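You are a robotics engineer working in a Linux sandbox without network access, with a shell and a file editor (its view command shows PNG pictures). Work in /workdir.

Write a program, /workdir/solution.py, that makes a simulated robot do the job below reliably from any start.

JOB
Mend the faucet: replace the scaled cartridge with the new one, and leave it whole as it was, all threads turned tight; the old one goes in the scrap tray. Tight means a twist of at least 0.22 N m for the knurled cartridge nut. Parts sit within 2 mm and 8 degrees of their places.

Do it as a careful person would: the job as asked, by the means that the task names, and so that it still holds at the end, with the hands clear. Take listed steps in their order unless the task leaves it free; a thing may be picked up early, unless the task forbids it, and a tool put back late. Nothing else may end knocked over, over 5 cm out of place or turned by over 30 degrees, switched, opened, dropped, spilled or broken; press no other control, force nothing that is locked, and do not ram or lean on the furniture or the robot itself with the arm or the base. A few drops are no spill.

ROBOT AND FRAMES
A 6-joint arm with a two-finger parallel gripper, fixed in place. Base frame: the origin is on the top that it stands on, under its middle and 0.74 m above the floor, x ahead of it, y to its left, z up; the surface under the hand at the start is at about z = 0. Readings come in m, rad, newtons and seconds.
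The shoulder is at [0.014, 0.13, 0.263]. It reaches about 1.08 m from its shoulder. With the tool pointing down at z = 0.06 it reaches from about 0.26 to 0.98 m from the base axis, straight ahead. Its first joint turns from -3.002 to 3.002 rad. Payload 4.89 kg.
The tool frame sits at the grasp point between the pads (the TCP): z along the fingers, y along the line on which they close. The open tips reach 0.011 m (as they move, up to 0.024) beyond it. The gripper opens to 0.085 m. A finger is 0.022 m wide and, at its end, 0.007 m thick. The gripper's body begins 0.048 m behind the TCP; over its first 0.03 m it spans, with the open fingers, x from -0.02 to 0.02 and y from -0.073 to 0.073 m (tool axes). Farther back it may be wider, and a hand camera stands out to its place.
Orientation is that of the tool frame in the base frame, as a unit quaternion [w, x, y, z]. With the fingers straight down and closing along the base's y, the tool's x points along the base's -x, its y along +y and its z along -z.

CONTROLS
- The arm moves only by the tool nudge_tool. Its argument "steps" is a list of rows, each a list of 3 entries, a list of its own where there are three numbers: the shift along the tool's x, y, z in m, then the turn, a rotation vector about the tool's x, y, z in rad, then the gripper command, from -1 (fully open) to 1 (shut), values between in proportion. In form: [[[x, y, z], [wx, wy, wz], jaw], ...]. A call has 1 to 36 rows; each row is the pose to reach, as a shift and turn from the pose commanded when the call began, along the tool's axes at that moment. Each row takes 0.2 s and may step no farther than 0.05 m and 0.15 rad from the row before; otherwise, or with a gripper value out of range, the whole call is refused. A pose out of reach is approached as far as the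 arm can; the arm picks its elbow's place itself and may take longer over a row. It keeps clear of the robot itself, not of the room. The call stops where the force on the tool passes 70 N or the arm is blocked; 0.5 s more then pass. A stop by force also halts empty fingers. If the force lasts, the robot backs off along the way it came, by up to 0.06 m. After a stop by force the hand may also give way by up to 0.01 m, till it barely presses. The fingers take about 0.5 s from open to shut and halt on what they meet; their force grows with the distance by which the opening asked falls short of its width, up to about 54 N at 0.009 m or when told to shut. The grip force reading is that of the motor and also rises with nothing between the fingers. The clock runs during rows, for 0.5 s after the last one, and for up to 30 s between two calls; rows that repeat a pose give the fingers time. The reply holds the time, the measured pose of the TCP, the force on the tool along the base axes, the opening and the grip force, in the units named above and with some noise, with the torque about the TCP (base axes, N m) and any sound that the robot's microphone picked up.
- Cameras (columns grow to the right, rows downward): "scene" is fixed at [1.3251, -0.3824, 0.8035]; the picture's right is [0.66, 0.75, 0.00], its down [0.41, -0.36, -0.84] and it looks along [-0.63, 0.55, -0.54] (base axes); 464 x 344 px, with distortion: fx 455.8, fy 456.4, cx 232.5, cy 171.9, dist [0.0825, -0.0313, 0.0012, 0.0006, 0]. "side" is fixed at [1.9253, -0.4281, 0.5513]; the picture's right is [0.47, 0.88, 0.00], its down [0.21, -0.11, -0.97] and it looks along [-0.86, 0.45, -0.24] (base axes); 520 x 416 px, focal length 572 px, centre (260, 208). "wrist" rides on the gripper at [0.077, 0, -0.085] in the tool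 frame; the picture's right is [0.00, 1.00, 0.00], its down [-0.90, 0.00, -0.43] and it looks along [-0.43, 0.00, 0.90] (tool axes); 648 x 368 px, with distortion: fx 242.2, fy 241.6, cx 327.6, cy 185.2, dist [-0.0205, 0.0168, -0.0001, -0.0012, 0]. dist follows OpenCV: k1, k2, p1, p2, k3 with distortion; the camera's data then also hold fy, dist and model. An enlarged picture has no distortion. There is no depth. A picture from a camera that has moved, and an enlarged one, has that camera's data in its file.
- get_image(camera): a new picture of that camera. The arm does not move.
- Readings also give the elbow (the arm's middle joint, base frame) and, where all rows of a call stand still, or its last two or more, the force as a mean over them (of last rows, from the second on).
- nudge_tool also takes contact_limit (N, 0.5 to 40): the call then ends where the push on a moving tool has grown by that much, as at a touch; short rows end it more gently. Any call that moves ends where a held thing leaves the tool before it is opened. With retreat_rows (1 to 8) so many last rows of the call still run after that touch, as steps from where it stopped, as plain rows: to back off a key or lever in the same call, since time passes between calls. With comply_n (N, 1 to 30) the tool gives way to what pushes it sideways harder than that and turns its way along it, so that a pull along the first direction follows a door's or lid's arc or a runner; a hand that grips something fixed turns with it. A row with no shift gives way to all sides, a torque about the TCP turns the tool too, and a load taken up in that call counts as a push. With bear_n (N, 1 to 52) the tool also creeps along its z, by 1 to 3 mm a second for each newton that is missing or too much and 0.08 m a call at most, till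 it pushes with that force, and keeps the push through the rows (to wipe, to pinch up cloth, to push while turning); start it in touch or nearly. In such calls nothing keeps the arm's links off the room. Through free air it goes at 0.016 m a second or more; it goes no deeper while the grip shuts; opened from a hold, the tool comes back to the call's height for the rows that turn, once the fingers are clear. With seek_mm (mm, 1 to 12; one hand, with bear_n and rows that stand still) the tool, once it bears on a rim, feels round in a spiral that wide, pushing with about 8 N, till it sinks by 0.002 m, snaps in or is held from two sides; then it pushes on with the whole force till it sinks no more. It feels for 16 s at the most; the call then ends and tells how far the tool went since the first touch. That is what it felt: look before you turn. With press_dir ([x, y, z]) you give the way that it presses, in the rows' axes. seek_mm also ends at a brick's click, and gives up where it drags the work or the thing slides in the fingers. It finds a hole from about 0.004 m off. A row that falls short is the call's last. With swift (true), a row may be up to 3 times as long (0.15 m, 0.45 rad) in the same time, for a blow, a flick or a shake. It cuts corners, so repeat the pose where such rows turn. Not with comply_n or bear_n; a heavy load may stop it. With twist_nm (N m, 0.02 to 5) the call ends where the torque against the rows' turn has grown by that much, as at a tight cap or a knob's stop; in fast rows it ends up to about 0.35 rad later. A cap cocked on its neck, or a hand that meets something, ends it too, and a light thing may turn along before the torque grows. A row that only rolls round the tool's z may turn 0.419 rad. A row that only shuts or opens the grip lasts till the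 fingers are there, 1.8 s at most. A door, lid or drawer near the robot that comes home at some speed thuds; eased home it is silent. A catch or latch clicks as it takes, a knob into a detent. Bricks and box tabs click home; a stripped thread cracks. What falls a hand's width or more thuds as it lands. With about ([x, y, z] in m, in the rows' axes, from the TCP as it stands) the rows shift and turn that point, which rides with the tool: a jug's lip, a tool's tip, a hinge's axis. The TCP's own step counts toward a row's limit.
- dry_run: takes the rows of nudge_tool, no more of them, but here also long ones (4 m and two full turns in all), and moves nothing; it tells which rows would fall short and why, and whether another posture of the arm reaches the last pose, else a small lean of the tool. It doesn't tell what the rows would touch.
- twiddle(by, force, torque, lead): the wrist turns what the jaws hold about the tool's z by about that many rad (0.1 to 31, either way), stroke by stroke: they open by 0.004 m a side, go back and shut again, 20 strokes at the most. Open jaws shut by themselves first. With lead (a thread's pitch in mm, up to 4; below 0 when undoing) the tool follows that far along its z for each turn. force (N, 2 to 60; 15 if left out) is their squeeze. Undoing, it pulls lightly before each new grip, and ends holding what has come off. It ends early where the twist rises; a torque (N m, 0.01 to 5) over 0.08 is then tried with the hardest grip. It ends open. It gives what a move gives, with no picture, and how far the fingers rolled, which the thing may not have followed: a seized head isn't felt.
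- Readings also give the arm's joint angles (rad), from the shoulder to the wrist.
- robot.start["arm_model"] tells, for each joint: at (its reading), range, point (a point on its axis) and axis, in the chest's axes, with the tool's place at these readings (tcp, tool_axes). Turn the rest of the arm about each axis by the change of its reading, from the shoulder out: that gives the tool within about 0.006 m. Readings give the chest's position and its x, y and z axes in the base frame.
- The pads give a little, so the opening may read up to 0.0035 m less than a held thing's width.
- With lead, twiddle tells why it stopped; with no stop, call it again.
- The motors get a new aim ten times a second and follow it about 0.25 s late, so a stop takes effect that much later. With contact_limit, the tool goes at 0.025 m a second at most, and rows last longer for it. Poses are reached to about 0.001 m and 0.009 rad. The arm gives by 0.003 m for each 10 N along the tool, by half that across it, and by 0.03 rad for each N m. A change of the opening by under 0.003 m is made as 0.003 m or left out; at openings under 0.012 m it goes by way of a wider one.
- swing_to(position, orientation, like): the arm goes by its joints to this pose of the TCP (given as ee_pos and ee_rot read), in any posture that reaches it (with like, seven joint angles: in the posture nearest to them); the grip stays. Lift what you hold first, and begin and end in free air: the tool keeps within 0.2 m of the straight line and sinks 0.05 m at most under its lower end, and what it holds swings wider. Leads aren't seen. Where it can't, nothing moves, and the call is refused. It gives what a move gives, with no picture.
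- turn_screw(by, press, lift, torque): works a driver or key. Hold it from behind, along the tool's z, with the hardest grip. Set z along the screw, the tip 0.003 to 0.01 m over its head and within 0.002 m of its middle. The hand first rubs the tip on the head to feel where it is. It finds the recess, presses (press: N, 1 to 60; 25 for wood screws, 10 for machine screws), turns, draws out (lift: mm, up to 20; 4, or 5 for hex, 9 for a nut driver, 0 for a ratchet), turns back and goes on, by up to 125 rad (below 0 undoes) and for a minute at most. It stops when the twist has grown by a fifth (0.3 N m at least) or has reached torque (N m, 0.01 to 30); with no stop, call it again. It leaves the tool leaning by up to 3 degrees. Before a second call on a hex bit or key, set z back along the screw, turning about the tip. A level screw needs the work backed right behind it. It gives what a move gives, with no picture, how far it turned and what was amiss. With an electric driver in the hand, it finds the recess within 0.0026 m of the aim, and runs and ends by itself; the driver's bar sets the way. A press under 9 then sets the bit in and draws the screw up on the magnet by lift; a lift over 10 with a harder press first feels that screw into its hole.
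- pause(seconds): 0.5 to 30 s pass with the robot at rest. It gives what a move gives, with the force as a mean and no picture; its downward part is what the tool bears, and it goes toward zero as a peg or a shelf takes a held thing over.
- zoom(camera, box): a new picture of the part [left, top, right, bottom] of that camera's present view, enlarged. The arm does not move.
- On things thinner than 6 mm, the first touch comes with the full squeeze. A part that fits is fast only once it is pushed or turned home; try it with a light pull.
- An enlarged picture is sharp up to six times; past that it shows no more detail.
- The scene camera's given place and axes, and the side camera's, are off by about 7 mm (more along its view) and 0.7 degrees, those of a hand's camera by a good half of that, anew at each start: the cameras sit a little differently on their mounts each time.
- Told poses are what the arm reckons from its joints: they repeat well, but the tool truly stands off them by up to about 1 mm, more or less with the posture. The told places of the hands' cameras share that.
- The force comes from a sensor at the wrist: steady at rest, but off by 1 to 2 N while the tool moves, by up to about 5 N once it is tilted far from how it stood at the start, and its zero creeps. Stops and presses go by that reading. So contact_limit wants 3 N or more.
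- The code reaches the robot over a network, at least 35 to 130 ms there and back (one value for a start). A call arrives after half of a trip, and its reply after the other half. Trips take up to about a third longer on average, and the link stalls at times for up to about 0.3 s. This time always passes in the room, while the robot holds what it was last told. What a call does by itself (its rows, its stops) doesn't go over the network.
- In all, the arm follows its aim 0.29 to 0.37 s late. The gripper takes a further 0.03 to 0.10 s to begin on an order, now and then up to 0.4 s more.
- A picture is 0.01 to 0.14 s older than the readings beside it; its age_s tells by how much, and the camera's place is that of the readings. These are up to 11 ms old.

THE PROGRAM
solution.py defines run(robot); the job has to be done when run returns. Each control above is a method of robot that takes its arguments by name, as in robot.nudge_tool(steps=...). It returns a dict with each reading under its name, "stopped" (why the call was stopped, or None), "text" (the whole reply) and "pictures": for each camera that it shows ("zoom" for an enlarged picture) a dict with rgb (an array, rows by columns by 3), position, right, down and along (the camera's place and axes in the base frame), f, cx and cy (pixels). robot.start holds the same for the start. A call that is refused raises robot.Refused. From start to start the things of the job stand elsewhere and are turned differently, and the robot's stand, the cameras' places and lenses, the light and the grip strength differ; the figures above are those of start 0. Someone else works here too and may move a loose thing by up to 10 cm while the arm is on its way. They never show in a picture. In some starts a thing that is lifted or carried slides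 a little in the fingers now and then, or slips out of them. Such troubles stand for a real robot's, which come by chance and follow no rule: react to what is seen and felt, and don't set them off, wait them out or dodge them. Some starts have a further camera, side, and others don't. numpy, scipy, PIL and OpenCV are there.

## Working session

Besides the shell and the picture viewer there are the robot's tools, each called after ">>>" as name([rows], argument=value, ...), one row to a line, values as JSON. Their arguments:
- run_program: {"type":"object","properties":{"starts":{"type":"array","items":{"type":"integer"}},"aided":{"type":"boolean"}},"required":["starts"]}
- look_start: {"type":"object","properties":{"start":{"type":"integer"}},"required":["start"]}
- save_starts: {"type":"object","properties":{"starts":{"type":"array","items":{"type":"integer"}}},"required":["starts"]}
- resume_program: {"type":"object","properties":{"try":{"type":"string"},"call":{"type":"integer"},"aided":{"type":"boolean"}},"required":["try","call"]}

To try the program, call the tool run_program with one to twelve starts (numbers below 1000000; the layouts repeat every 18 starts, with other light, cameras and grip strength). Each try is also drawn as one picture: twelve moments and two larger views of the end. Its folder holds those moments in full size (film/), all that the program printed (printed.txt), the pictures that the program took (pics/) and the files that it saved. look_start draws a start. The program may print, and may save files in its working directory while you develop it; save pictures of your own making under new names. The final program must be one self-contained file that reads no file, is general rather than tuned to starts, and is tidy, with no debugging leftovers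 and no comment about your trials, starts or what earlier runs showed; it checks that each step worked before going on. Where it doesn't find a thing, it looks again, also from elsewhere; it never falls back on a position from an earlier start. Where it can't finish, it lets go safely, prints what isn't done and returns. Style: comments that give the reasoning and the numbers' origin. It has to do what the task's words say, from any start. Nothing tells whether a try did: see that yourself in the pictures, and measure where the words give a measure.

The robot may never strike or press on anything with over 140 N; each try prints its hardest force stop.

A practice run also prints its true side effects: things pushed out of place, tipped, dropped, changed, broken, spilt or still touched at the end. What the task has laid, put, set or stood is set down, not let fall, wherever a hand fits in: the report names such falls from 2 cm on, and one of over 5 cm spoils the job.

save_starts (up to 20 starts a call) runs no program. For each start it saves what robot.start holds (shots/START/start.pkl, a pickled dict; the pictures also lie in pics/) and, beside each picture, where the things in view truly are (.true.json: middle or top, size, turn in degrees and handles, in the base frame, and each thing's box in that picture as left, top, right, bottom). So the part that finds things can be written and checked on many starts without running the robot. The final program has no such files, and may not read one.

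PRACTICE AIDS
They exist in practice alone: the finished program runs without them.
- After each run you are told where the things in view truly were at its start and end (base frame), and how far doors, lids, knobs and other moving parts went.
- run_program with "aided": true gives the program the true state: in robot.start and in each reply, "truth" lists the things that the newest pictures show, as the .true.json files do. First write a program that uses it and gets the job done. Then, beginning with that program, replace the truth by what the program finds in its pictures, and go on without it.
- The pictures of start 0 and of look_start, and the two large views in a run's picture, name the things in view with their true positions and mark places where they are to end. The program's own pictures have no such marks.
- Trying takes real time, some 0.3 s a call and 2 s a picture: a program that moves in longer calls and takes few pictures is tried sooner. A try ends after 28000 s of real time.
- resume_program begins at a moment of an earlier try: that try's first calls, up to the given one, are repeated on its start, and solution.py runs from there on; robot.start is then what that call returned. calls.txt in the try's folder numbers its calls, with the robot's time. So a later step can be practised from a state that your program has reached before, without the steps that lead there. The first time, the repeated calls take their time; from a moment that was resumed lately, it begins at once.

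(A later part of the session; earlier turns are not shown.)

```bash
cd /workdir; cat src/e_arm.py; cat src/z_dev.py
```

```text
# ---------------------------------------------------------------- the arm

CARRY = 0.20        # TCP height at which every held part clears the faucet by about 3 cm
CLEAR = 0.31        # TCP height at which the fingertips clear the leaflet
OVERVIEW = 0.36     # TCP height from which the camera takes in the board's whole length
WRIST_RANGE = 2.9   # the last joint ends at 3.05 rad
FULL_OPENING = 0.085


class Setback(Exception):
    """A step went wrong in a way that looking again may put right."""


class OutOfReach(Setback):
    """The arm can't get to a pose."""


class Blocked(Setback):
    """The hand has no way down to a place, has met something on it, or has closed on the wrong width."""


class Lost(Setback):
    """A part has been searched for everywhere in vain."""


class Slipped(Setback):
    """The held part has left the fingers."""


def between(start, end, step):
    """Rows along the straight way from one pose to another. A row may turn 0.15 rad at most."""
    swing = rotvec(end.R @ start.R.T)
    count = int(max(1, np.ceil(np.linalg.norm(end.p - start.p) / step), np.ceil(np.linalg.norm(swing) / 0.14)))
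    return [start.changed(np.hstack([end.p - start.p, swing]) * k / count) for k in range(1, count + 1)]


class Arm:
    """Moves to poses in the base frame. `tool` is the measured pose, `aim` the commanded one."""

    def __init__(self, robot):
        self.robot, self.sounds = robot, ""
        self.read(robot.start)
        self.aim, self.opening = self.tool, self.gap
        model = robot.start["arm_model"]
        self.pivot = np.add(model["point"][0], robot.start["chest position"])
        self.offset = np.dot(np.subtract(model["tcp"], model["point"][0]), model["axis"][1])
        picture = robot.start["pictures"]["wrist"]
        self.lens = View(picture, self.tool.inverse() * View(picture).camera)
        self.mount = Pose()

    def read(self, reply):
        self.tool = Pose(reply["ee_pos"], Rotation.from_quat(np.roll(reply["ee_rot"], -1)).as_matrix())
        self.force, self.torque = np.array(reply["ft_force"]), np.array(reply["ft_torque"])
        self.gap, self.wrist, self.stopped = reply["finger_gap"], reply["joint angles"][-1], reply["stopped"]
        self.sounds += "".join(line for line in reply["text"].splitlines() if "heard" in line)

    def posture(self, tool):
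        """The last joint's angle and the places of the three wrist joints for a pose of the tool.

        By the arm model the last two axes meet 0.242 m behind the TCP. From there one link goes 0.1 m back
        within the arm's plane, and the next one 0.127 m across it.
        """
        hub = tool([0, 0, -0.242])
        bearing = heading(hub - self.pivot) - np.arcsin(min(1.0, self.offset / apart(hub, self.pivot)))
        across = unit(bearing + np.pi / 2)
        back = np.cross(across, tool.R[:, 2])
        back /= np.linalg.norm(back)
        angle = np.arctan2(-back @ tool.R[:, 1], back @ tool.R[:, 0])
        return angle, np.array([hub, hub + 0.1 * back, hub + 0.1 * back - 0.127 * across])

    def suits(self, tool):
        """Whether the last joint stays off its stop at this pose and on the way down to it, and the wrist off the top."""
        (angle, joints), (level, _) = (self.posture(pose) for pose in (tool, Pose(tool.p, down(tool.azimuth))))
        return max(abs(angle), abs(level), abs(angle - level)) < WRIST_RANGE and joints[:, 2].min() > 0.11

    def balls(self, tool, opening):
        """Spheres (x, y, z, radius) round the fingers, the gripper's body, the camera and the wrist."""
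        y, tip = opening / 2 / MM, finger_reach(opening) / MM
        finger = [(6, y + 3.5, tip - 6, 6), (-6, y + 3.5, tip - 6, 6), (0, y + 5, tip - 19, 11),
                  (0, y + 12, tip - 36, 14), (0, y + 18, tip - 55, 20), (0, 52, -64, 24)]
        hand = [(x, side * y, z, radius) for x, y, z, radius in finger for side in (1, -1)]
        hand += [(0, 0, -85, 40), (80, 0, -97, 29), (-45, 0, -100, 22), (0, 0, -140, 45), (0, 0, -190, 45)]
        wrist = np.column_stack([self.posture(tool)[1], np.full(3, 0.065)])
        return np.vstack([placed(np.array(hand) * MM, tool), wrist])

    def over(self, point, z, azimuth, back=0.0, aside=0.0):
        """Goes to look at the point, drawn back from the camera's side, or as near to there as the arm can."""
        place = at(point - back * unit(azimuth) + aside * unit(azimuth + np.pi / 2), z)
        inward = np.sign(0.6 - np.hypot(*place[:2])) * unit(heading(place))
        for shift in np.arange(0, 0.2, 0.03):
            tool = Pose(place + shift * inward, down(azimuth))
            angle = self.posture(tool)[0]
            tool *= Pose(R=turn(z=np.clip(angle, -WRIST_RANGE, WRIST_RANGE) - angle))
            if self.route(tool):
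                break
        self.travel(tool)

    def azimuth_for(self, point, angle):
        """The tool's azimuth over a point with the last joint at this angle."""
        return self.posture(Pose(point, down(0)))[0] - angle

    def steps(self, poses):
        inward, jaw = self.aim.inverse(), float(np.clip(1 - 2 * self.opening / FULL_OPENING, -1, 1))
        return [[step.p.tolist(), rotvec(step.R).tolist(), jaw] for step in (inward * pose for pose in poses)]

    def rows(self, poses, loaded=False, **limits):
        """Runs through the poses; gives False if one of the limits ended the move."""
        for index in range(0, len(poses), 36):
            start, batch = self.aim, poses[index:index + 36]
            reply = self.robot.nudge_tool(steps=self.steps(batch), **limits)
            self.read(reply)
            self.aim, way = batch[-1], batch[-1].p - start.p
            if "out of reach" in reply["text"]:
                self.aim = self.tool
                raise OutOfReach("a pose is out of reach")
            if self.stopped:
                # After a touch the robot keeps its aim on the row's line; after other stops it takes the measured pose.
                on_line = "line" in self.stopped and way @ way > 1e-8
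                self.aim = start + way * ((self.tool.p - start.p) @ way) / (way @ way) if on_line else self.tool
                if "left the tool" in self.stopped:
                    raise Slipped("the part slipped out of the fingers")
                if not limits:
                    raise Setback(f"the arm was stopped ({self.stopped})")
                return False
            if not loaded:
                # Rows are relative, so the aim is slowly drawn to the readings lest errors add up.
                error = np.hstack([self.tool.p - self.aim.p, rotvec(self.tool.R @ self.aim.R.T)])
                self.aim = self.aim.changed(error * (0.3 if np.linalg.norm(error[:3]) < 2.5 * MM else 1))
        return True

    def move(self, goal, step=0.045, **limits):
        return self.rows(between(self.aim, goal, step), **limits)

    def lift(self, height, step=0.045, **limits):
        """Up or down while in touch with something."""
        return self.move(self.aim + height * UP, step, loaded=True, **limits)

    def lower(self, z, limit):
        """Down to a height at 20 mm/s; gives False if something was touched on the way."""
        return self.move(Pose(at(self.aim.p, z), self.aim.R), 4 * MM, contact_limit=limit)

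    def roll(self, angle, step=0.4, **limits):
        """Turns the last joint to an angle; a rising angle turns a nut clockwise."""
        by = angle - self.wrist
        count = int(abs(by) / step) + 1
        return self.rows([self.aim * Pose(R=turn(z=by * k / count)) for k in range(1, count + 1)], True, **limits)

    def screw(self, torque):
        """Runs the nut down its 1.5 mm pitch. Gives the angle turned until it bore the torque; None if it never did."""
        reply = self.robot.twiddle(by=25, force=30, torque=torque, lead=1.5)
        self.read(reply)
        self.aim, self.opening = self.tool, self.gap
        return reply["fingers rolled"] if "rose to the torque" in (self.stopped or "") else None

    def grip(self, opening):
        self.opening = opening
        self.rows([self.aim], loaded=True)

    @property
    def snapped(self):
        """Whether a part was heard to snap in, and not to pop out since."""
        return self.sounds.rfind("snap") > self.sounds.rfind("pop")

    def rise(self, z=CARRY):
        if self.aim.p[2] < z - 2 * MM:
            self.move(Pose(at(self.aim.p, z), self.aim.R))

    def crossing(self, here, there):
        """Rows between two level poses, on an arc round the robot, with the wrist turning away from its stop."""
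        spin = (self.posture(here)[0] - self.posture(there)[0]
                + wrap(self.azimuth_for(there.p, 0) - self.azimuth_for(here.p, 0)))
        swing, radii = wrap(heading(there.p) - heading(here.p)), [np.hypot(*pose.p[:2]) for pose in (here, there)]
        # A long swing takes the shoulder past things that no camera has shown, so it is made slowly.
        step = 0.045 if abs(swing) < 25 * DEG else 0.012
        count = int(np.hypot(swing * max(radii), radii[1] - radii[0]) / step) + 1
        under_way = np.clip(spin, -0.135 * count, 0.135 * count)
        poses = [Pose(at(np.interp(share, (0, 1), radii) * unit(heading(here.p) + share * swing), here.p[2]),
                      turn(z=share * under_way) @ here.R) for share in np.arange(1, count + 1) / count]
        # A row that only rolls may turn three times as far.
        count = int(abs(spin - under_way) / 0.4) + 1
        return poses + [poses[-1] * Pose(R=turn(z=(under_way - spin) * k / count)) for k in range(1, count + 1)]

    def route(self, goal):
        """Rows that go straight up, across with the fingers down, and down to the carrying height over the goal.

        Gives None if the arm would meet its own stand on them or below, which only a dry run tells.
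        """
        start = self.aim
        near = apart(start.p, goal.p) < 0.015 and np.linalg.norm(rotvec(goal.R @ start.R.T)) < 0.3
        last = max(goal.p[2], min(start.p[2], CARRY) if near else CARRY)
        for height in sorted({max(start.p[2], min(last, CARRY)), last}, reverse=True):
            poses = between(start, Pose(at(start.p, height), start.R), 0.045)
            if not near:
                here, there = (Pose(at(pose.p, height), down(pose.azimuth)) for pose in (start, goal))
                poses += between(poses[-1], here, 0.045) + self.crossing(here, there)
            for z in (height, last):
                poses += between(poses[-1], Pose(at(goal.p, z), goal.R), 0.045)
            # The roll is left out of the question, as a dry run takes a long one the wrong way round.
            samples = [pose * Pose(R=turn(z=self.wrist - self.posture(pose)[0]))
                       for pose in poses[::len(poses) // 34 + 1] + [poses[-1], goal]]
            if "every row is in reach" in self.robot.dry_run(steps=self.steps(samples))["text"]:
                return poses
        return None

    def travel(self, goal, slack=0.0):
        """Goes to the pose. A touch may leave it up to `slack` too high; gives by how much it did."""
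        poses = self.route(goal)
        if not poses:
            raise OutOfReach("a place is out of reach")
        self.rows(poses)
        # Below the carrying height something may have been put in the way.
        if goal.p[2] > self.aim.p[2] - 2 * MM or self.lower(goal.p[2], 6):
            return 0.0
        if self.tool.p[2] > goal.p[2] + slack:
            raise Blocked("the hand touched something on its way down")
        self.lift(1 * MM)
        return self.tool.p[2] - goal.p[2]

    def look(self):
        view = View(self.robot.get_image(camera="wrist")["pictures"]["wrist"], self.lens.seat, self.mount)
        view.mask(fingers(self.gap), view.tool)
        return view

    def zoom(self, point, size):
        """An enlarged picture that is `size` high at the point."""
        self.lens.tool = self.tool
        self.lens.remount(self.mount)
        frame = np.array(self.lens.valid.shape[::-1])
        half = frame / 2 * np.clip(size / self.lens.pixel_size(point) / frame[1], 1 / 6, 1)
        middle = np.clip(self.lens.project(point), half, frame - half)
        box = [int(edge) for edge in (*(middle - half), *(middle + half))]
        view = View(self.robot.zoom(camera="wrist", box=box)["pictures"]["zoom"], self.lens.seat, self.mount)
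        view.blockers.append((fingers(self.gap), view.tool))
        return view


# ======== development hooks
import pickle, time, traceback
DEV = dict(n=0, truth={}, log=open('log.txt', 'w'), t=0, save=True, fault=None)
def L(*a): print(f"[{DEV['t']:.0f}]", *a, file=DEV['log'], flush=True)
def f1(v, k=1000, n=1): return '(' + ' '.join(f'{x*k:.{n}f}' for x in v) + ')'
def fp(p): return 'None' if p is None else f'{f1(p.p)} az={p.azimuth/DEG:.1f} tilt={p.tilt/DEG:.1f}'
NAMES = {LEVER: 'mixer faucet lever', SLEEVE: 'faucet sleeve', NUT: 'knurled cartridge nut', OLD: 'scaled cartridge', NEW: 'new cartridge'}
def tp(part):
    t = DEV['truth'].get(NAMES[part])
    if not t: return None, 'no truth'
    a = np.radians(t['yaw'] - 90); c = np.array(t['centre'])
    if t['tilt'] > 8: return None, f"TRUE mid={f1(c)} yaw={t['yaw']} tilt={t['tilt']}"
    off = .0285 * unit(a) if part is LEVER else .0015 * unit(a + np.pi / 2) if part in (OLD, NEW) else 0 * c
    return Pose(c - off - UP * t['size'][2] / 2, turn(z=a)), f"truetilt={t['tilt']}"
def err(part, pose):
    q, s = tp(part)
    if pose is None: return f'None TRUE {fp(q)} {s}'
    if q is None: return f'{fp(pose)} mid={f1(part.middle(pose))} {s}'
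    return f'{fp(pose)} ERR {f1(pose.p-q.p)} {wrap(pose.azimuth-q.azimuth)/DEG:.1f} {s}'
class Spy:
    def __init__(s, r): s.r, s.start, s.Refused = r, r.start, r.Refused
    def __getattr__(s, name):
        def call(**k):
            r = getattr(s.r, name)(**k); DEV['t'] = r.get('time_s', DEV['t'])
            if r.get('pictures') and name != 'nudge_tool':
                t = r.get('truth') or []
                DEV['truth'] = {x['name']: x for x in (t['things'] if isinstance(t, dict) else t)}
                DEV['pic'] = list(r['pictures'].values())[0]
            DEV['last'] = r
            if name == 'dry_run' and 'every row' not in r['text']: L('  DRY', len(k['steps']), r['text'][:400].replace('\n', ' | '))
            return r
        return call
def hook(cls, name, after=None, before=None):
    f = getattr(cls, name) if cls else globals()[name]
    def g(*a, **k):
        if before: before(*a, **k)
        try: r = f(*a, **k)
        except Setback as e:
            if not getattr(e, 'told', 0): L('!! SETBACK in', name, e); e.told = 1
            raise
        if after: after(r, *a, **k)
        return r
    setattr(cls, name, g) if cls else globals().__setitem__(name, g)
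def _read(r, a, reply):
    if not hasattr(a, 'aim'): return
    ex = [l[:150] for l in reply['text'].split('\n') if not l.startswith(('time_s','ee_','ft_','finger_gap','grip_force','joint angles','elbow','chest','joints allow','mean force'))]
    ex = ['TOUCH' if 'changed by as much' in l else l for l in ex]
    L(f"    p={f1(a.tool.p)} az={a.tool.azimuth/DEG:.0f} ln={180-a.tool.tilt/DEG:.0f} q7={a.wrist:.2f} F={f1(a.force,1)} T={f1(a.torque,1,2)} gap={a.gap*1e3:.1f}", *ex)
hook(Arm, 'read', _read)
def _view(v, a, *x):
    DEV['n'] += 1; L('  pic', DEV['n'])
    if DEV['save']:
        pickle.dump(dict(pic=DEV['pic'], seat=(a.lens.seat.p, a.lens.seat.R), mount=(a.mount.p, a.mount.R), gap=a.gap, truth=DEV['truth']), open(f"v{DEV['n']:03d}.pkl", 'wb'))
hook(Arm, 'look', _view); hook(Arm, 'zoom', _view)
hook(None, 'find_standing', lambda r, views, shape, pose, reach, *a: DEV.get('quiet') or L(f'  standing {r[1]:.2f} moved {f1(r[0].p-pose.p)} {wrap(r[0].azimuth-pose.azimuth)/DEG:.1f}'))
hook(None, 'polish', lambda r, views, shape, pose, *a: DEV.update(pol=(r, pose)))
hook(None, 'find_anyhow', lambda r, views, part, *a: DEV.setdefault('any', []).append(f'{r[1]:.2f}@{r[0].tilt/DEG:.0f}'))
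hook(None, 'find_resting', lambda r, *a: L(f'  RESTING {r[1]:.2f}', *DEV.pop('any')))
def _loosen(r, j):
    a = j.arm
    if not DEV.get('loosen'): return
    a.grip(0); w = a.wrist; out = []
    for i in range(7): a.roll(a.wrist - .02); out.append(a.torque[2])
    a.grip(NUT.opening); a.screw(.4); L('  TWIST', ' '.join(f'{x:.2f}' for x in out))
hook(Job, 'tighten', _loosen); DEV['loosen'] = 1
hook(Arm, 'rows', None, lambda a, *x, **k: 'seek_mm' in k and L('SEEK'))
hook(None, 'find_tray', lambda r, *a: L(f'  tray {r[0]:.2f} {fp(r[1])}', DEV['truth'].get('mixer scrap', {}).get('top')))
hook(None, 'find_plate', lambda r, *a: L(f'  plate {r[0]:.2f} {fp(r[1])}'))
hook(None, 'propose', lambda r, v, part, *a: L('  propose', part.name, [f'{s:.2f}{f1(part.middle(p)[:2],n=0)}' for s, p in r[:6]]))
hook(None, 'calibrate', lambda r, *a: (DEV.update(quiet=0), L(f'CAL {r[2]:.2f} mount {f1(r[0].p)} faucet {fp(r[1])}')), lambda *a: DEV.update(quiet=1))
def _hand(r, view, part, grip):
    L(f'HAND {part.name} {r[1]:.2f} slide {f1(r[0].p-grip.p)} rot {f1(rotvec(r[0].R@grip.R.T),1/DEG)}', err(part, view.tool * r[0]).split('tilt=', 1)[1])
    L(f"  faucet polish {DEV['pol'][0][1]:.2f} moved {f1(DEV['pol'][0][0].p-DEV['pol'][1].p)}")
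hook(None, 'find_in_hand', _hand)
hook(Lookout, 'examine', lambda r, s, part, p: L('EXAMINE', '', part.name, f1(p), '->', err(part, r)))
hook(Lookout, 'perched', lambda r, s, part: L('EXAMINE', 'PERCH', part.name, f1(at(s.bench.faucet.p, PERCHES[-1])), '->', err(part, r)))
hook(None, 'find_hanging', lambda r, *a: L(f'  RESTING {r[1]:.2f} hanging'))
hook(Lookout, 'confirm', lambda r, s, part, p: L('CONFIRM', part.name, err(part, r)))
hook(Lookout, 'on_faucet', lambda r, s, part, az: L('ONFAUCET', part.name, f"{DEV['pol'][0][1]:.2f} off seat {f1(DEV['pol'][0][0].p-s.bench.seat(part).p)}", err(part, r)))
hook(Job, 'free_place', lambda r, s, part, rest, grips: L('PLACE', part.name, fp(r), f'{s.merit(s.bench.gauge(part,BOARD_TOP),part,r,grips)*1e3:.0f}'))
for _n in ('remove', 'scrap', 'fit', 'tip', 'shove', 'pick', 'take_off', 'park', 'tighten', 'push_home', 'check_scrap', 'recover'):
    hook(Job, _n, None, lambda s, *a, _n=_n: L('==', _n, *[x.name for x in a if isinstance(x, Part)]))
hook(Lookout, 'search', None, lambda s, p, n: L('== search', p.name))
def _home(r, j):
    j.arm.look(); L('LEAFLET', [(n, t.get('centre'), t.get('yaw')) for n, t in DEV['truth'].items() if 'box leaflet' in n])
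hook(Job, 'leave', _home)
def _leaf(r, a, goal, **k):
    if not DEV.get('leaf'): return
    t = a.robot.r.get_image(camera='scene').get('truth') or []; t = t['things'] if isinstance(t, dict) else t
    x = [x for x in t if x['name'] == 'gift box leaflet']
    L('LEAF q1=%.0f' % np.degrees(DEV['last']['joint angles'][0]), x and (x[0].get('centre'), x[0].get('yaw'), x[0].get('tilt')))
hook(Arm, 'travel', _leaf)
hook(Lookout, 'faucet_in', lambda r, *a: r and DEV.setdefault('leaf', apart(r.p, (.293, -.462)) < .03))
_run = run
def run(robot):
    try: _run(Spy(robot))
    except Exception: L(traceback.format_exc()); print(traceback.format_exc()[-600:])
```

```bash
cd /workdir; sed -n 1,330p src/g_job.py
```

```text
# ---------------------------------------------------------------- seeing with the arm

SEEN = 0.55     # edge score from which a shape counts as seen: right shapes reach 0.6 to 0.9, wrong ones about 0.4


class Lookout:
    """Moves the camera and keeps the bench up to date."""

    def __init__(self, arm):
        self.arm, self.bench, self.first_views = arm, None, []

    def overviews(self, centre, azimuth):
        """Wide views, and enlarged ones for small parts. The fingers hide much, so it takes two opposite sides."""
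        arm, wide, enlarged = self.arm, [], []
        for side in sorted((azimuth, azimuth + np.pi), key=lambda a: abs(wrap(a - arm.aim.azimuth))):
            arm.over(centre, OVERVIEW, side, back=-0.03)
            wide.append(arm.look())
            enlarged.append(arm.zoom(centre, 0.34))
            enlarged[-1].mask(*enlarged[-1].blockers.pop())
        return wide, enlarged

    def board_guesses(self):
        """Likely places of the board in the fixed camera's picture, then places all round the arm."""
        view = View(self.arm.robot.get_image(camera="scene")["pictures"]["scene"])
        yield from [pose for _, pose in find_boards(view, (0.3, 0), 1.0) if 0.25 < np.hypot(*pose.p[:2]) < 0.95][:3]
        for bearing in np.array([0, 40, -40, 80, -80]) * DEG:
            yield Pose(0.55 * unit(bearing), turn(z=bearing))

    def faucet_in(self, views, centre):
        """The faucet's rough pose, if both views show its plate at one place."""
        (score, pose), (other_score, other) = (find_plate(view, centre) for view in views)
        if min(score, other_score) > 0.5 and apart(pose.p, other.p) < 0.035:
            return pose + (other.p - pose.p) / 2
        return None

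    def survey(self):
        """Finds the board and what is on it, and how the wrist camera truly sits."""
        arm = self.arm
        for guess in self.board_guesses():
            wide, enlarged = self.overviews(guess.p, guess.azimuth + np.pi / 2)
            faucet = self.faucet_in(wide, guess.p)
            if faucet:
                break
        else:
            raise Setback("the faucet is nowhere in sight")
        close = []
        for angle, z, back in ((-1.6, 0.22, 0.07), (-0.8, 0.2, 0), (1.6, 0.22, 0.07), (2.4, 0.2, 0)):
            arm.over(faucet.p, z, arm.azimuth_for(faucet.p, angle), back)
            close.append(arm.zoom(at(faucet.p, 0.14), 0.09))
        mount, faucet, score = calibrate(wide + close, arm.mount, faucet)
        if score < 0.42:
            raise Setback("the views of the faucet don't agree")
        arm.mount = mount
        for view in enlarged:
            view.remount(mount)
        _, board = max((find_boards(view, faucet.p, 0.5)[0] for view in wide), key=first)
        board, _ = polish(wide, BOARD, board, ON_FLOOR, (8 * MM, 5 * MM, 3 * MM))
        score, tray = max((find_tray(view, board.p) for view in wide), key=first)
        if score < 0.45:
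            raise Setback("the scrap tray isn't in sight")
        self.bench = Bench(board, faucet, tray, find_leaflet(wide, board))
        self.first_views = wide + enlarged
        self.bench.note(NEW, self.pick_out(NEW, wide, board.p) or self.search(NEW, board.p))

    def refresh(self, centre, azimuth):
        """Overviews, from which the faucet and the tray are found anew in case they have been moved."""
        bench, (wide, enlarged) = self.bench, self.overviews(centre, azimuth)
        faucet = self.faucet_in(wide, bench.board.p)
        if faucet and apart(faucet.p, bench.faucet.p) > 4 * MM:
            bench.faucet = min(spun(faucet, (0, np.pi)), key=lambda p: abs(wrap(p.azimuth - bench.faucet.azimuth)))
        score, tray = max((find_tray(view, bench.board.p) for view in wide), key=first)
        if score > 0.5:
            bench.tray = tray
        return wide + enlarged

    def search(self, part, near):
        """A loose part's pose, or None. Looks over the board from several sides, then beyond its edges."""
        board = self.bench.board
        for x, y, degrees in ((0, 0, 90), (0, 0, 0), (0.25, 0, 45), (-0.25, 0, 135), (0, 0.15, 20), (0, -0.15, 160)):
            with contextlib.suppress(OutOfReach):
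                pose = self.pick_out(part, self.refresh(board([x, y, 0]), board.azimuth + degrees * DEG), near)
                if pose:
                    return pose
        return None

    def pick_out(self, part, views, near):
        """Examines the likeliest places in overviews; those far off, or crowded by something else, come last.

        What looked the same in the first overviews is some other thing, unless the part was loose then too.
        """
        bench, found = self.bench, []
        room, nearby = bench.gauge(part, 0), grid(1.5 * MM, 4.5 * MM, 4.5 * MM, 0)
        for view in views:
            for score, pose in propose(view, part, bench.board.p, bench.floor):
                if part is not NEW:
                    score -= max(old.scores(part.rough, pose, nearby, 1.2 * MM).max() for old in self.first_views)
                middle = part.middle(pose)
                crowding = min(0, room(np.vstack([[(*middle, part.radius)], line_of_sight(middle, view.camera.p)])))
                if score > 0.15 and np.hypot(*middle[:2]) > 0.25 and not bench.taken(part, middle):
                    found.append((score + 5 * crowding - 0.5 * apart(middle, near), pose))
        poses = (self.examine(part, part.middle(pose)) for _, pose in distinct(found, 25 * MM)[:3])
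        return next(filter(None, poses), None)

    def close_views(self, part, point):
        """A slanting and a plumb view of the point, from a side where nothing is in the way."""
        arm, bench, views = self.arm, self.bench, []
        room = bench.gauge(part, point[2])
        azimuth = max(arm.aim.azimuth + np.arange(12) * np.pi / 6,
                      key=lambda a: min(0.02, room(line_of_sight(point, at(point + 0.18 * unit(a), 0.4)))))
        for back in (-0.10, 0.077):
            arm.over(point, CLEAR, azimuth, back)
            views.append(arm.zoom(point, 0.15 if part is LEVER else 0.11))
            views[-1].ignore(faucet_shape(under(part)), bench.faucet)
        return views

    def examine(self, part, point):
        """The part's pose in whatever attitude; None if it doesn't rest at the point."""
        with contextlib.suppress(OutOfReach):
            views = self.close_views(part, point)
            pose, score = find_resting(views, part, point, self.bench.floors(point))
            # Scale blurs the old cartridge's outline, and the sleeve mirrors the floor that it lies on.
            clear = score > {OLD: 0.42, SLEEVE: 0.5}.get(part, SEEN)
            if clear and looks_like(views[1], part, pose) and not self.bench.taken(part, part.middle(pose)):
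                return pose
        return None

    def perched(self, part):
        """The part's pose if it has fallen onto the faucet and stayed there; else None."""
        point = at(self.bench.faucet.p, PERCHES[-1])
        views = self.close_views(part, point)
        if part is LEVER:
            pose, score = find_hanging(views, self.bench.faucet)
            return pose if score > 0.42 else None
        pose, score = find_resting(views, part, point, PERCHES)
        return pose if score > SEEN and looks_like(views[1], part, pose) else None

    def confirm(self, part, pose):
        """A standing part's exact pose from where the hand is; None if it isn't within 5 mm of `pose`."""
        view = self.arm.zoom(part.middle(pose), 0.085)
        pose, score = find_standing([view], part.shape, pose, 5 * MM, np.arange(-6, 7, 2) * DEG * part.keyed)
        return pose if score > SEEN else None

    def sight_faucet(self, azimuth, held=None, grip=None):
        """A close view of the faucet, whose pose is brought up to date by its foot."""
        arm, bench = self.arm, self.bench
        for attempt in range(3):
            if attempt:
                self.refresh(bench.board.p, bench.board.azimuth + attempt * np.pi / 2)
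            # With a part in the fingers the hand stands aside, so that the faucet shows next to it.
            arm.over(bench.faucet.p, CARRY, azimuth, *((0.03, 0.045) if held else ()))
            view = arm.zoom(at(bench.faucet.p, 0.055), 0.16)
            if held:
                view.blockers.append((held.shape, view.tool * grip))
            pose, score = find_standing([view], FOOT, bench.faucet, 6 * MM, np.array([-2, 0, 2]) * DEG)
            if score > 0.45:
                bench.faucet = pose
                return view
        raise Setback("the faucet isn't where it was")

    def on_faucet(self, part, azimuth):
        """The part's pose if it is on the faucet, in its seat or stuck above it; else None."""
        view, bench = self.sight_faucet(azimuth), self.bench
        view.blockers.append((faucet_shape(under(part)), bench.faucet))
        heights = np.outer(np.arange(-1, 26, 0.5) * MM, UP)
        pose, _ = best_pose([view], part.shape, [bench.seat(part)], heights, 0.5 * MM)
        pose, score = polish([view], part.shape, pose, (0.3 * MM, 0.3 * MM, 2 * MM, 2 * DEG, 2 * DEG, 5 * DEG))
        # The nut has much the same edges as the sleeve that goes over it, but it is brass.
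        return pose if score > 0.45 and not (part is SLEEVE and looks_like(view, NUT, bench.seat(NUT))) else None

    def in_hand(self, part, grip):
        """The held part's pose in the tool frame; None if it can't be made out."""
        view = self.arm.zoom(self.arm.tool(part.middle(grip)), 0.065 if part is NEW else 0.09)
        grip, score = find_in_hand(view, part, grip)
        return grip if score > 0.45 else None

    def sight_tray(self, azimuth):
        """Brings the tray's pose up to date from nearby."""
        arm, bench = self.arm, self.bench
        arm.over(bench.tray.p, 0.26, azimuth, back=0.06)
        score, tray = find_tray(arm.look(), bench.tray.p)
        if score > 0.5:
            bench.tray = tray
        else:
            self.refresh(bench.board.p, azimuth + np.pi / 2)


# ---------------------------------------------------------------- handling

def upright_grips(part):
    """The part's poses in the tool frame for a grip from above."""
    return [Pose(part.hold * UP, down(2 * np.pi * k / part.sides)).inverse() for k in range(part.sides)]


def side_grip(part, azimuth, lean, rests):
    """The part's pose in the tool frame for a pinch across its axis, by a tool that leans so when it is upright.

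    The tips pass the waist by 10 mm, or by less where their corners would else come within 2 mm of the floor at
    one of the poses `rests`. Gives None if the hand would lean by over 52 degrees at one of them.
    """
    R, depth = down(azimuth, lean), 10 * MM
    for rest in rests:
        x, _, z = (rest.R @ R)[2]
        if z > -np.cos(52 * DEG):
            return None
        depth = min(depth, (rest(part.waist * UP)[2] - 2 * MM - 11 * MM * abs(x)) / -z)
    return Pose(part.waist * UP - (finger_reach(2 * part.radius) - depth) * R[:, 2], R).inverse()


def on_edge(part, pose):
    """Whether it is the lever on its side, whose hub can't be pinched across."""
    return part is LEVER and abs(pose.R[2, 1]) > 0.7


class Job:
    """The steps of the job.

    `held` is the part in the fingers, `grip` its pose in the tool frame and `rest` the pose on a floor in which it
    can be put down. `blocked` lists the poses at which the hand was blocked since it last gripped or let go, and
    `trouble` is where it was at the present step's last setback.
    """

    def __init__(self, robot):
        self.arm = Arm(robot)
        self.lookout = Lookout(self.arm)
        self.held = self.grip = self.rest = self.trouble = None
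        self.blocked, self.home = [], self.arm.tool

    @property
    def bench(self):
        return self.lookout.bench

    def merit(self, room, part, pose, grips):
        """The room round the part and the hand, up to 3 cm, less a little for turning the wrist."""
        tools = [pose * grip.inverse() for grip in grips]
        if not all(self.arm.suits(tool) for tool in tools):
            return -1.0
        balls = [self.arm.balls(tool, part.opening) for tool in tools]
        return (min(room(np.vstack(balls + [placed(part.balls, pose)])), 0.03)
                - 0.0005 * abs(self.arm.posture(tools[0])[0] - self.arm.wrist))

    def best_in_reach(self, plans):
        """Of (merit, pose, grip, ...) plans the best one to which the arm has a way, shunning what was blocked."""
        def worth(plan):
            tool = plan[1] * plan[2].inverse()
            return plan[0] - sum(0.03 / (1 + np.linalg.norm(rotvec(tool.R @ other.R.T)))
                                 for other in self.blocked if apart(tool.p, other.p) < 0.05)

        for plan in sorted(plans, key=worth, reverse=True)[:60]:
            if plan[0] > -0.5 and self.arm.route(plan[1] * plan[2].inverse()):
                return plan[1:]
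        raise Blocked("the hand has no way to the place")

    def free_place(self, part, rest, grips):
        """A place on the board for the part in the attitude `rest`, near the faucet and with room for these grips."""
        bench = self.bench
        room = bench.gauge(part, BOARD_TOP)
        # Nearer than 0.4 m the arm can't always look down on a place.
        spots = [spot for spot in bench.board(grid(0.02, 0.2, 0.1, 0))
                 if bench.floors(spot) == [BOARD_TOP] and np.hypot(*spot[:2]) > 0.4]
        poses = [Pose(spot, turn(z=azimuth)) * rest for spot in spots for azimuth in np.arange(12) * np.pi / 6]
        return self.best_in_reach((self.merit(room, part, pose, grips) - 0.04 * apart(pose.p, bench.faucet.p), pose, grips[0])
                                  for pose in poses if covers(bench.board, BOARD_SIZE, pose(part.balls[-1, :3]), 0.02))[0]

    def close_on(self, part, pose, grip, widths, rest=Pose()):
        """Comes down round the part with the fingers open and grips it. The tips may land on the floor beside it."""
        arm, tool = self.arm, pose * grip.inverse()
        tool += arm.travel(tool, slack=8 * MM) * UP
        arm.grip(0)
        if not widths[0] - 3 * MM < arm.gap < widths[1] + 2 * MM:
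            raise Blocked(f"the fingers didn't close on the {part.name}")
        self.held, self.grip, self.rest, self.blocked = part, tool.inverse() * pose, rest, []

    def release(self):
        if self.held:
            self.held, self.blocked, part = None, [], self.held
            self.arm.grip(part.opening)

    def set_down(self, pose):
        """Lowers the held part until it touches, lets go and sees how it rests. It may have slid in the fingers.

        A touch that comes far too early is taken for something in the way; at a second place, for a part that has
        swung down.
        """
        arm, lookout, part, tool = self.arm, self.lookout, self.held, pose * self.grip.inverse()
        early = arm.travel(tool + 0.025 * UP, slack=0.06 if self.blocked else 0.0)
        if not early and arm.lower(0, 3):
            raise Setback(f"nothing took the {part.name}'s weight")
        self.release()
        arm.rise(max(tool.p[2], arm.tool.p[2]) + 0.055)
        if self.rest is ON_HANDLE:
            pose *= TOPPLE
        # The new cartridge is only put down after trouble, and then its key is looked at afresh.
        plain = part is not NEW and tool.tilt > 170 * DEG and pose.tilt < DEG
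        self.bench.note(part, plain and lookout.confirm(part, pose) or lookout.examine(part, part.middle(pose)))

    def park(self):
        self.set_down(self.free_place(self.held, self.rest, [self.grip]))

    def tip(self, part):
        """Turns a fallen part a quarter turn towards upright with a leaning hand, and puts it at a free place.

        Where the hand has no room for that, the part is only moved.
        """
        arm, bench, seen = self.arm, self.bench, self.bench.places.pop(part)
        room, waist = bench.room_round(part, seen), seen(part.waist * UP)
        floor = max(bench.floors(waist), key=lambda z: z * (z < waist[2] - 8 * MM))
        azimuths = np.arange(12) * np.pi / 6 if seen.tilt > 165 * DEG else [heading(seen.R[:, 2])]
        frames = [seen.R] if part is LEVER else [turn(z=azimuth) @ turn(y=seen.tilt) for azimuth in azimuths]
        poses = [Pose(waist - part.waist * R[:, 2], R) for R in frames]
        rests = Pose(), ON_HANDLE if part is LEVER else part.resting(np.pi / 2), part.resting(np.pi)
        plans = []
        for rest, pose, azimuth, lean in itertools.product(rests, poses, (0, np.pi), range(-180, 180, 5)):
            grip = side_grip(part, azimuth, lean * DEG, (pose + -floor * UP, rest))
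            # With the camera on the low side, the hand can't lean as far.
            if grip and (rest * grip.inverse()).R[2, 0] > -np.sin(42 * DEG):
                tool = pose * grip.inverse()
                merit = min(room(arm.balls(tool, part.opening)), 0.02) if arm.suits(tool) else -1
                progress = 0.02 * (np.pi - rest.tilt) * (merit > 5 * MM)
                plans.append((merit + progress - 0.002 * tool.R[2, 2], pose, grip, rest))
        pose, grip, rest = self.best_in_reach(plans)
        # The place must also leave room for the grip that follows.
        if rest is ON_HANDLE:
            following = upright_grips(part)[0] * TOPPLE.inverse()
        else:
            following = side_grip(part, np.pi, 50 * DEG - rest.tilt, [rest]) if rest.tilt else grip
        place = self.free_place(part, rest, [grip, following])
        arm.opening = part.opening
        self.close_on(part, pose, grip, (2 * part.radius, 2 * part.radius + 3 * MM), rest)
```

```bash
cd /workdir; sed -n 331,640p src/g_job.py
```

```text
        self.set_down(place)

    def shove(self, part):
        """Pushes a hemmed-in part into the open with the fingers' sides; a lying one along its axis, lest it roll.

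        A lever on its side is pushed near its top, so that it falls flat.
        """
        arm, bench, pose = self.arm, self.bench, self.bench.places.pop(part)
        room, balls, middle = bench.room_round(part, pose), placed(part.balls, pose), part.middle(pose)
        gap, distance, plans, self.blocked = 6 * MM, 0.05, [], []
        ways = 2 if abs(pose.R[2, 2]) < 0.7 else 12
        height = finger_reach(gap) + (14 * MM if on_edge(part, pose) else -5 * MM)
        for azimuth, side in itertools.product(heading(pose.R[:, 2]) + np.arange(ways) * 2 * np.pi / ways, (0, np.pi)):
            way = unit(azimuth)
            behind = ((middle - balls[:, :3]) @ way + balls[:, 3]).max() + 14 * MM
            tool = Pose(middle - behind * way + height * UP, down(azimuth + side))
            ahead = sum(min(room(balls + [*(share * distance * way), 0]), 0.02) for share in (0.3, 1))
            merit = 3 * min(room(arm.balls(tool, gap)), 5 * MM) + ahead if arm.suits(tool) else -1
            plans.append((merit, tool, Pose(), way))
        tool, _, way = self.best_in_reach(plans)
        arm.opening = gap
        arm.travel(tool, slack=8 * MM)
        goal = middle + distance * way
        arm.move(arm.aim + (apart(tool.p, goal) - part.radius - 11 * MM) * way, 4 * MM, contact_limit=8)
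        arm.move(arm.aim + -5 * MM * way)
        arm.rise()
        bench.note(part, self.lookout.examine(part, goal))

    def pick(self, part):
        """Grips a standing part from a side that also suits its seat, which matters little for a round one."""
        arm, bench, pose = self.arm, self.bench, self.bench.places.pop(part)
        room, misfit = bench.room_round(part, pose), 0.1 if part.keyed else 0.004
        _, grip = self.best_in_reach((self.merit(room, part, pose, [grip])
                                      - misfit * (not arm.suits(bench.seat(part) * grip.inverse())), pose, grip)
                                     for grip in upright_grips(part))
        arm.opening = part.opening
        arm.travel(pose * grip.inverse() + 0.05 * UP)
        # Close by the faucet the part may be hidden from here, and is then looked at from a free side.
        seen = self.lookout.confirm(part, pose) or self.lookout.examine(part, part.middle(pose))
        if not seen or apart(seen.p, pose.p) > 8 * MM or seen.tilt > 12 * DEG:
            bench.note(part, seen)
            raise Setback(f"the {part.name} has moved")
        seen = Pose(seen.p, turn(z=seen.azimuth if part.keyed else pose.azimuth))
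        self.close_on(part, seen, grip, (part.width, part.width))

    def unscrew(self):
        """Full sweeps of the wrist, following the 1.5 mm pitch, until a light pull meets no thread."""
        arm = self.arm
        for _ in range(8):
            arm.grip(NUT.opening)
            arm.roll(WRIST_RANGE)
            zero = arm.force[2]
            arm.grip(0)
            arm.lift(1 * MM)
            arm.roll(-WRIST_RANGE)
            arm.lift(3 * MM)
            if arm.force[2] > zero - 3 and arm.lift(12 * MM, 2 * MM, contact_limit=8):
                return
            arm.lift(-3 * MM)
        self.release()
        raise Setback("the nut doesn't come off")

    def take_off(self, part, pose, grip):
        arm = self.arm
        self.close_on(part, pose, grip, (part.width, part.width))
        if part is NUT:
            self.unscrew()
        else:
            # Slowly, so that the part pops off before the faucet would lift.
            arm.lift(12 * MM, 3 * MM)

    def seat_grip(self, part):
        """The grip on a seated part that needs the least turn of the wrist; the nut is taken near the wrist's stop."""
        arm, seat = self.arm, self.bench.seat(part)
        angle = WRIST_RANGE if part is NUT else arm.wrist
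        return min((grip for grip in upright_grips(part) if arm.suits(seat * grip.inverse())),
                   key=lambda grip: abs(arm.posture(seat * grip.inverse())[0] - angle))

    def locate(self, part, azimuth):
        """The pose of a part whose place isn't known. The faucet is looked at first unless trouble arose elsewhere."""
        lookout, faucet = self.lookout, self.bench.faucet.p
        near = faucet if self.trouble is None else self.trouble
        looks = [lambda: lookout.on_faucet(part, azimuth) or lookout.perched(part), lambda: lookout.search(part, near)]
        if apart(near, faucet) > 0.07 or self.blocked:
            looks.reverse()
        pose = looks[0]() or looks[1]()
        if not pose:
            raise Lost(f"the {part.name} is nowhere in sight")
        return pose

    def take(self, part):
        """Ends with the part upright in the fingers, wherever it was."""
        arm, bench = self.arm, self.bench
        if self.held is part:
            return
        if part not in bench.places:
            grip, arm.opening = self.seat_grip(part), part.opening
            pose = self.locate(part, (bench.seat(part) * grip.inverse()).azimuth)
            if apart(pose.p, bench.faucet.p) < 3 * MM and pose.tilt < 8 * DEG:
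                self.take_off(part, Pose(at(bench.faucet.p, pose.p[2]), bench.faucet.R), grip)
                return
            bench.note(part, pose)
        if len(self.blocked) > 1 and bench.places[part].p[2] < PERCHES[0]:
            self.shove(part)
        for _ in range(5):
            if bench.places[part].tilt < 12 * DEG:
                self.pick(part)
                return
            if on_edge(part, bench.places[part]):
                self.shove(part)
            else:
                self.tip(part)
        raise Setback(f"the {part.name} won't stand")

    def remove(self, part):
        self.take(part)
        self.park()

    def scrap(self):
        self.take(OLD)
        bench = self.bench
        self.lookout.sight_tray(self.arm.aim.azimuth)
        room = bench.gauge(OLD, TRAY_RIM)
        poses = spun(Pose(at(bench.tray.p, TRAY_FLOOR), bench.tray.R), np.arange(12) * np.pi / 6)
        pose, _ = self.best_in_reach((self.merit(room, OLD, pose, [self.grip]), pose, self.grip) for pose in poses)
        self.set_down(pose)

    def spin_for(self, part):
        """The turn about the faucet's axis with which the held part goes on.

        The nut's first stroke begins at the wrist's far end. The sleeve goes on as it came off, if the wrist allows.
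        """
        def cost(spin):
            tool = self.bench.seat(part) * Pose(R=turn(z=spin)) * self.grip.inverse()
            return abs(self.arm.posture(tool)[0] + 2) if part is NUT else abs(spin) + 10 * (not self.arm.suits(tool))

        return 0.0 if part.keyed else min(np.arange(-12, 12) * np.pi / 12, key=cost)

    def offer(self, part):
        """Brings the part down on its seat, making up for any slide in the fingers."""
        arm, bench, lookout = self.arm, self.bench, self.lookout
        for _ in range(4):
            self.take(part)
            spin = Pose(R=turn(z=self.spin_for(part)))
            view = lookout.sight_faucet((bench.seat(part) * spin * self.grip.inverse()).azimuth, part, self.grip)
            bench.faucet, _ = polish([view], faucet_shape(under(part)), bench.faucet, ON_FLOOR)
            grip = lookout.in_hand(part, self.grip)
            tool = grip and bench.seat(part) * spin * grip.inverse()
            # A part that has slid far up would let the fingertips land first.
            if grip and arm.suits(tool) and grip.p[2] > part.hold - 5 * MM and grip.tilt > 175 * DEG:
                break
            self.park()
        else:
            raise Setback(f"the {part.name} doesn't stay straight in the fingers")
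        self.grip, arm.sounds = grip, ""
        arm.travel(Pose(at(tool.p, CARRY), tool.R))
        bottom, play = tool.p[2] - 5 * MM, 6 * MM
        arm.lower(bottom, 5)
        if arm.tool.p[2] > tool.p[2] + play:
            arm.lower(bottom, 12)
        if arm.tool.p[2] > tool.p[2] + play:
            arm.rows([arm.aim] * 2, bear_n=10, seek_mm=3)
            arm.aim = arm.tool
            arm.lower(bottom, 5)
        if arm.tool.p[2] > tool.p[2] + play:
            raise Setback(f"the {part.name} catches on the way in")

    def press(self, most):
        """Pushes down until the part snaps in or the force is `most`.

        The arm gives 3 mm for 10 N, so a step adds about 6 N. Sideways it gives half as much; yielding by
        that keeps the push straight.
        """
        arm = self.arm
        for _ in range(most // 4):
            if arm.snapped or arm.force[2] > most:
                break
            arm.move(arm.aim + at(0.15 * MM * arm.force, -2 * MM), loaded=True)

    def push_home(self, part):
        """The pads slide on chrome from about 20 N on; what needs more is pressed with the fingertips."""
        arm = self.arm
        self.press(18)
        self.release()
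        # The tips have to straddle the stem that stands out of the sleeve.
        gap = 22 * MM if part is SLEEVE else 0.0
        touch = self.bench.seat(part)((part.height + finger_reach(gap)) * UP)
        for _ in range(2):
            if arm.snapped:
                return
            arm.travel(Pose(touch + 0.02 * UP, down(arm.aim.azimuth)))
            arm.grip(gap)
            arm.lower(touch[2] - 5 * MM, 5)
            self.press(55)
            arm.move(arm.tool + 0.5 * MM * UP, 3 * MM, loaded=True)
            arm.grip(part.opening)
        if not arm.snapped:
            raise Setback(f"the {part.name} doesn't snap in")

    def tighten(self):
        """Starts the nut with one full sweep, in a fresh, centred grip and with a light push, then runs it down."""
        arm = self.arm
        height = arm.tool.p[2] - self.grip.p[2] + NUT.hold
        self.release()
        arm.travel(Pose(at(self.bench.faucet.p, height), down(arm.aim.azimuth)))
        arm.roll(-WRIST_RANGE)
        arm.grip(0)
        arm.lift(-2 * MM)
        arm.roll(WRIST_RANGE, 0.15, twist_nm=0.25)
        sweep = arm.wrist + WRIST_RANGE
        arm.grip(NUT.opening)
        arm.roll(0)
        # This is well over the 0.22 N m asked for, and well under the 0.9 N m at which the faucet itself turns.
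        rest = arm.screw(0.4)
        # The thread takes three turns; a nut that is fast much sooner is cocked.
        if rest is None or sweep + rest < 3 * np.pi:
            raise Setback("the nut didn't run down tight")

    def fit(self, part):
        arm, bench = self.arm, self.bench
        self.offer(part)
        if part is NUT:
            self.tighten()
        elif part is NEW:
            self.release()
        else:
            self.push_home(part)
        for swing in (0, np.pi / 2, np.pi):
            pose = self.lookout.on_faucet(part, arm.aim.azimuth + swing)
            if pose and np.linalg.norm(pose.p - bench.seat(part).p) < 1.5 * MM:
                return
        raise Setback(f"the {part.name} isn't seated")

    def check_scrap(self):
        """Sees that the old cartridge is in the tray, and puts it there if it isn't."""
        bench, lookout = self.bench, self.lookout
        lookout.sight_tray(self.arm.aim.azimuth)
        last = bench.places.pop(OLD, bench.tray)
        bench.note(OLD, lookout.examine(OLD, OLD.middle(last)) or lookout.search(OLD, last.p))
        if not covers(bench.tray, TRAY_SIZE, OLD.middle(bench.places[OLD]), 0.01):
            self.scrap()

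    def recover(self):
        """Frees the hand after a setback; a part that is still held is put on the board."""
        arm = self.arm
        if self.held and arm.gap < self.held.width - 4 * MM:
            self.held = None
        if not self.held:
            arm.grip(min(arm.gap + 0.012, FULL_OPENING))
        arm.rise()
        if self.held:
            self.park()

    def leave(self):
        """Takes the empty hand back to where it began, high over everything."""
        self.recover()
        self.arm.travel(Pose(at(self.home.p, max(self.home.p[2], OVERVIEW)), self.home.R))

    def let_go(self):
        """The last resort for a part that can't be parked: down until it touches, and away."""
        if self.held:
            self.arm.lower(0, 5)
            self.release()
        self.arm.rise()

    def persist(self, step, patience=12):
        """Tries a step until it works, freeing the hand after each setback. Gives whether it did."""
        self.trouble = None
        while patience > 0:
            try:
                if self.trouble is not None:
                    self.recover()
                step()
                return True
            except (Setback, self.arm.robot.Refused) as setback:
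                print(f"Setback: {setback}")
                self.trouble = self.arm.tool.p
                patience -= 5 if isinstance(setback, Lost) else 1
                if isinstance(setback, Blocked):
                    self.blocked.append(self.arm.tool)
                if isinstance(setback, Slipped):
                    self.held = None
        return False


def run(robot):
    job = Job(robot)
    steps = [("find the faucet, the tray and the new cartridge", job.lookout.survey),
             ("take the lever off", lambda: job.remove(LEVER)),
             ("take the sleeve off", lambda: job.remove(SLEEVE)),
             ("unscrew the nut", lambda: job.remove(NUT)),
             ("put the scaled cartridge in the scrap tray", job.scrap),
             ("put the new cartridge in", lambda: job.fit(NEW)),
             ("screw the nut tight", lambda: job.fit(NUT)),
             ("put the sleeve back", lambda: job.fit(SLEEVE)),
             ("put the lever back", lambda: job.fit(LEVER)),
             ("check the scrap tray", job.check_scrap)]
    while steps and job.persist(steps[0][1]):
        steps.pop(0)
    if not job.persist(job.leave, patience=3):
        job.persist(job.let_go, patience=1)
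    print("Not done: " + "; ".join(name for name, _ in steps) if steps else "The faucet is mended.")
```

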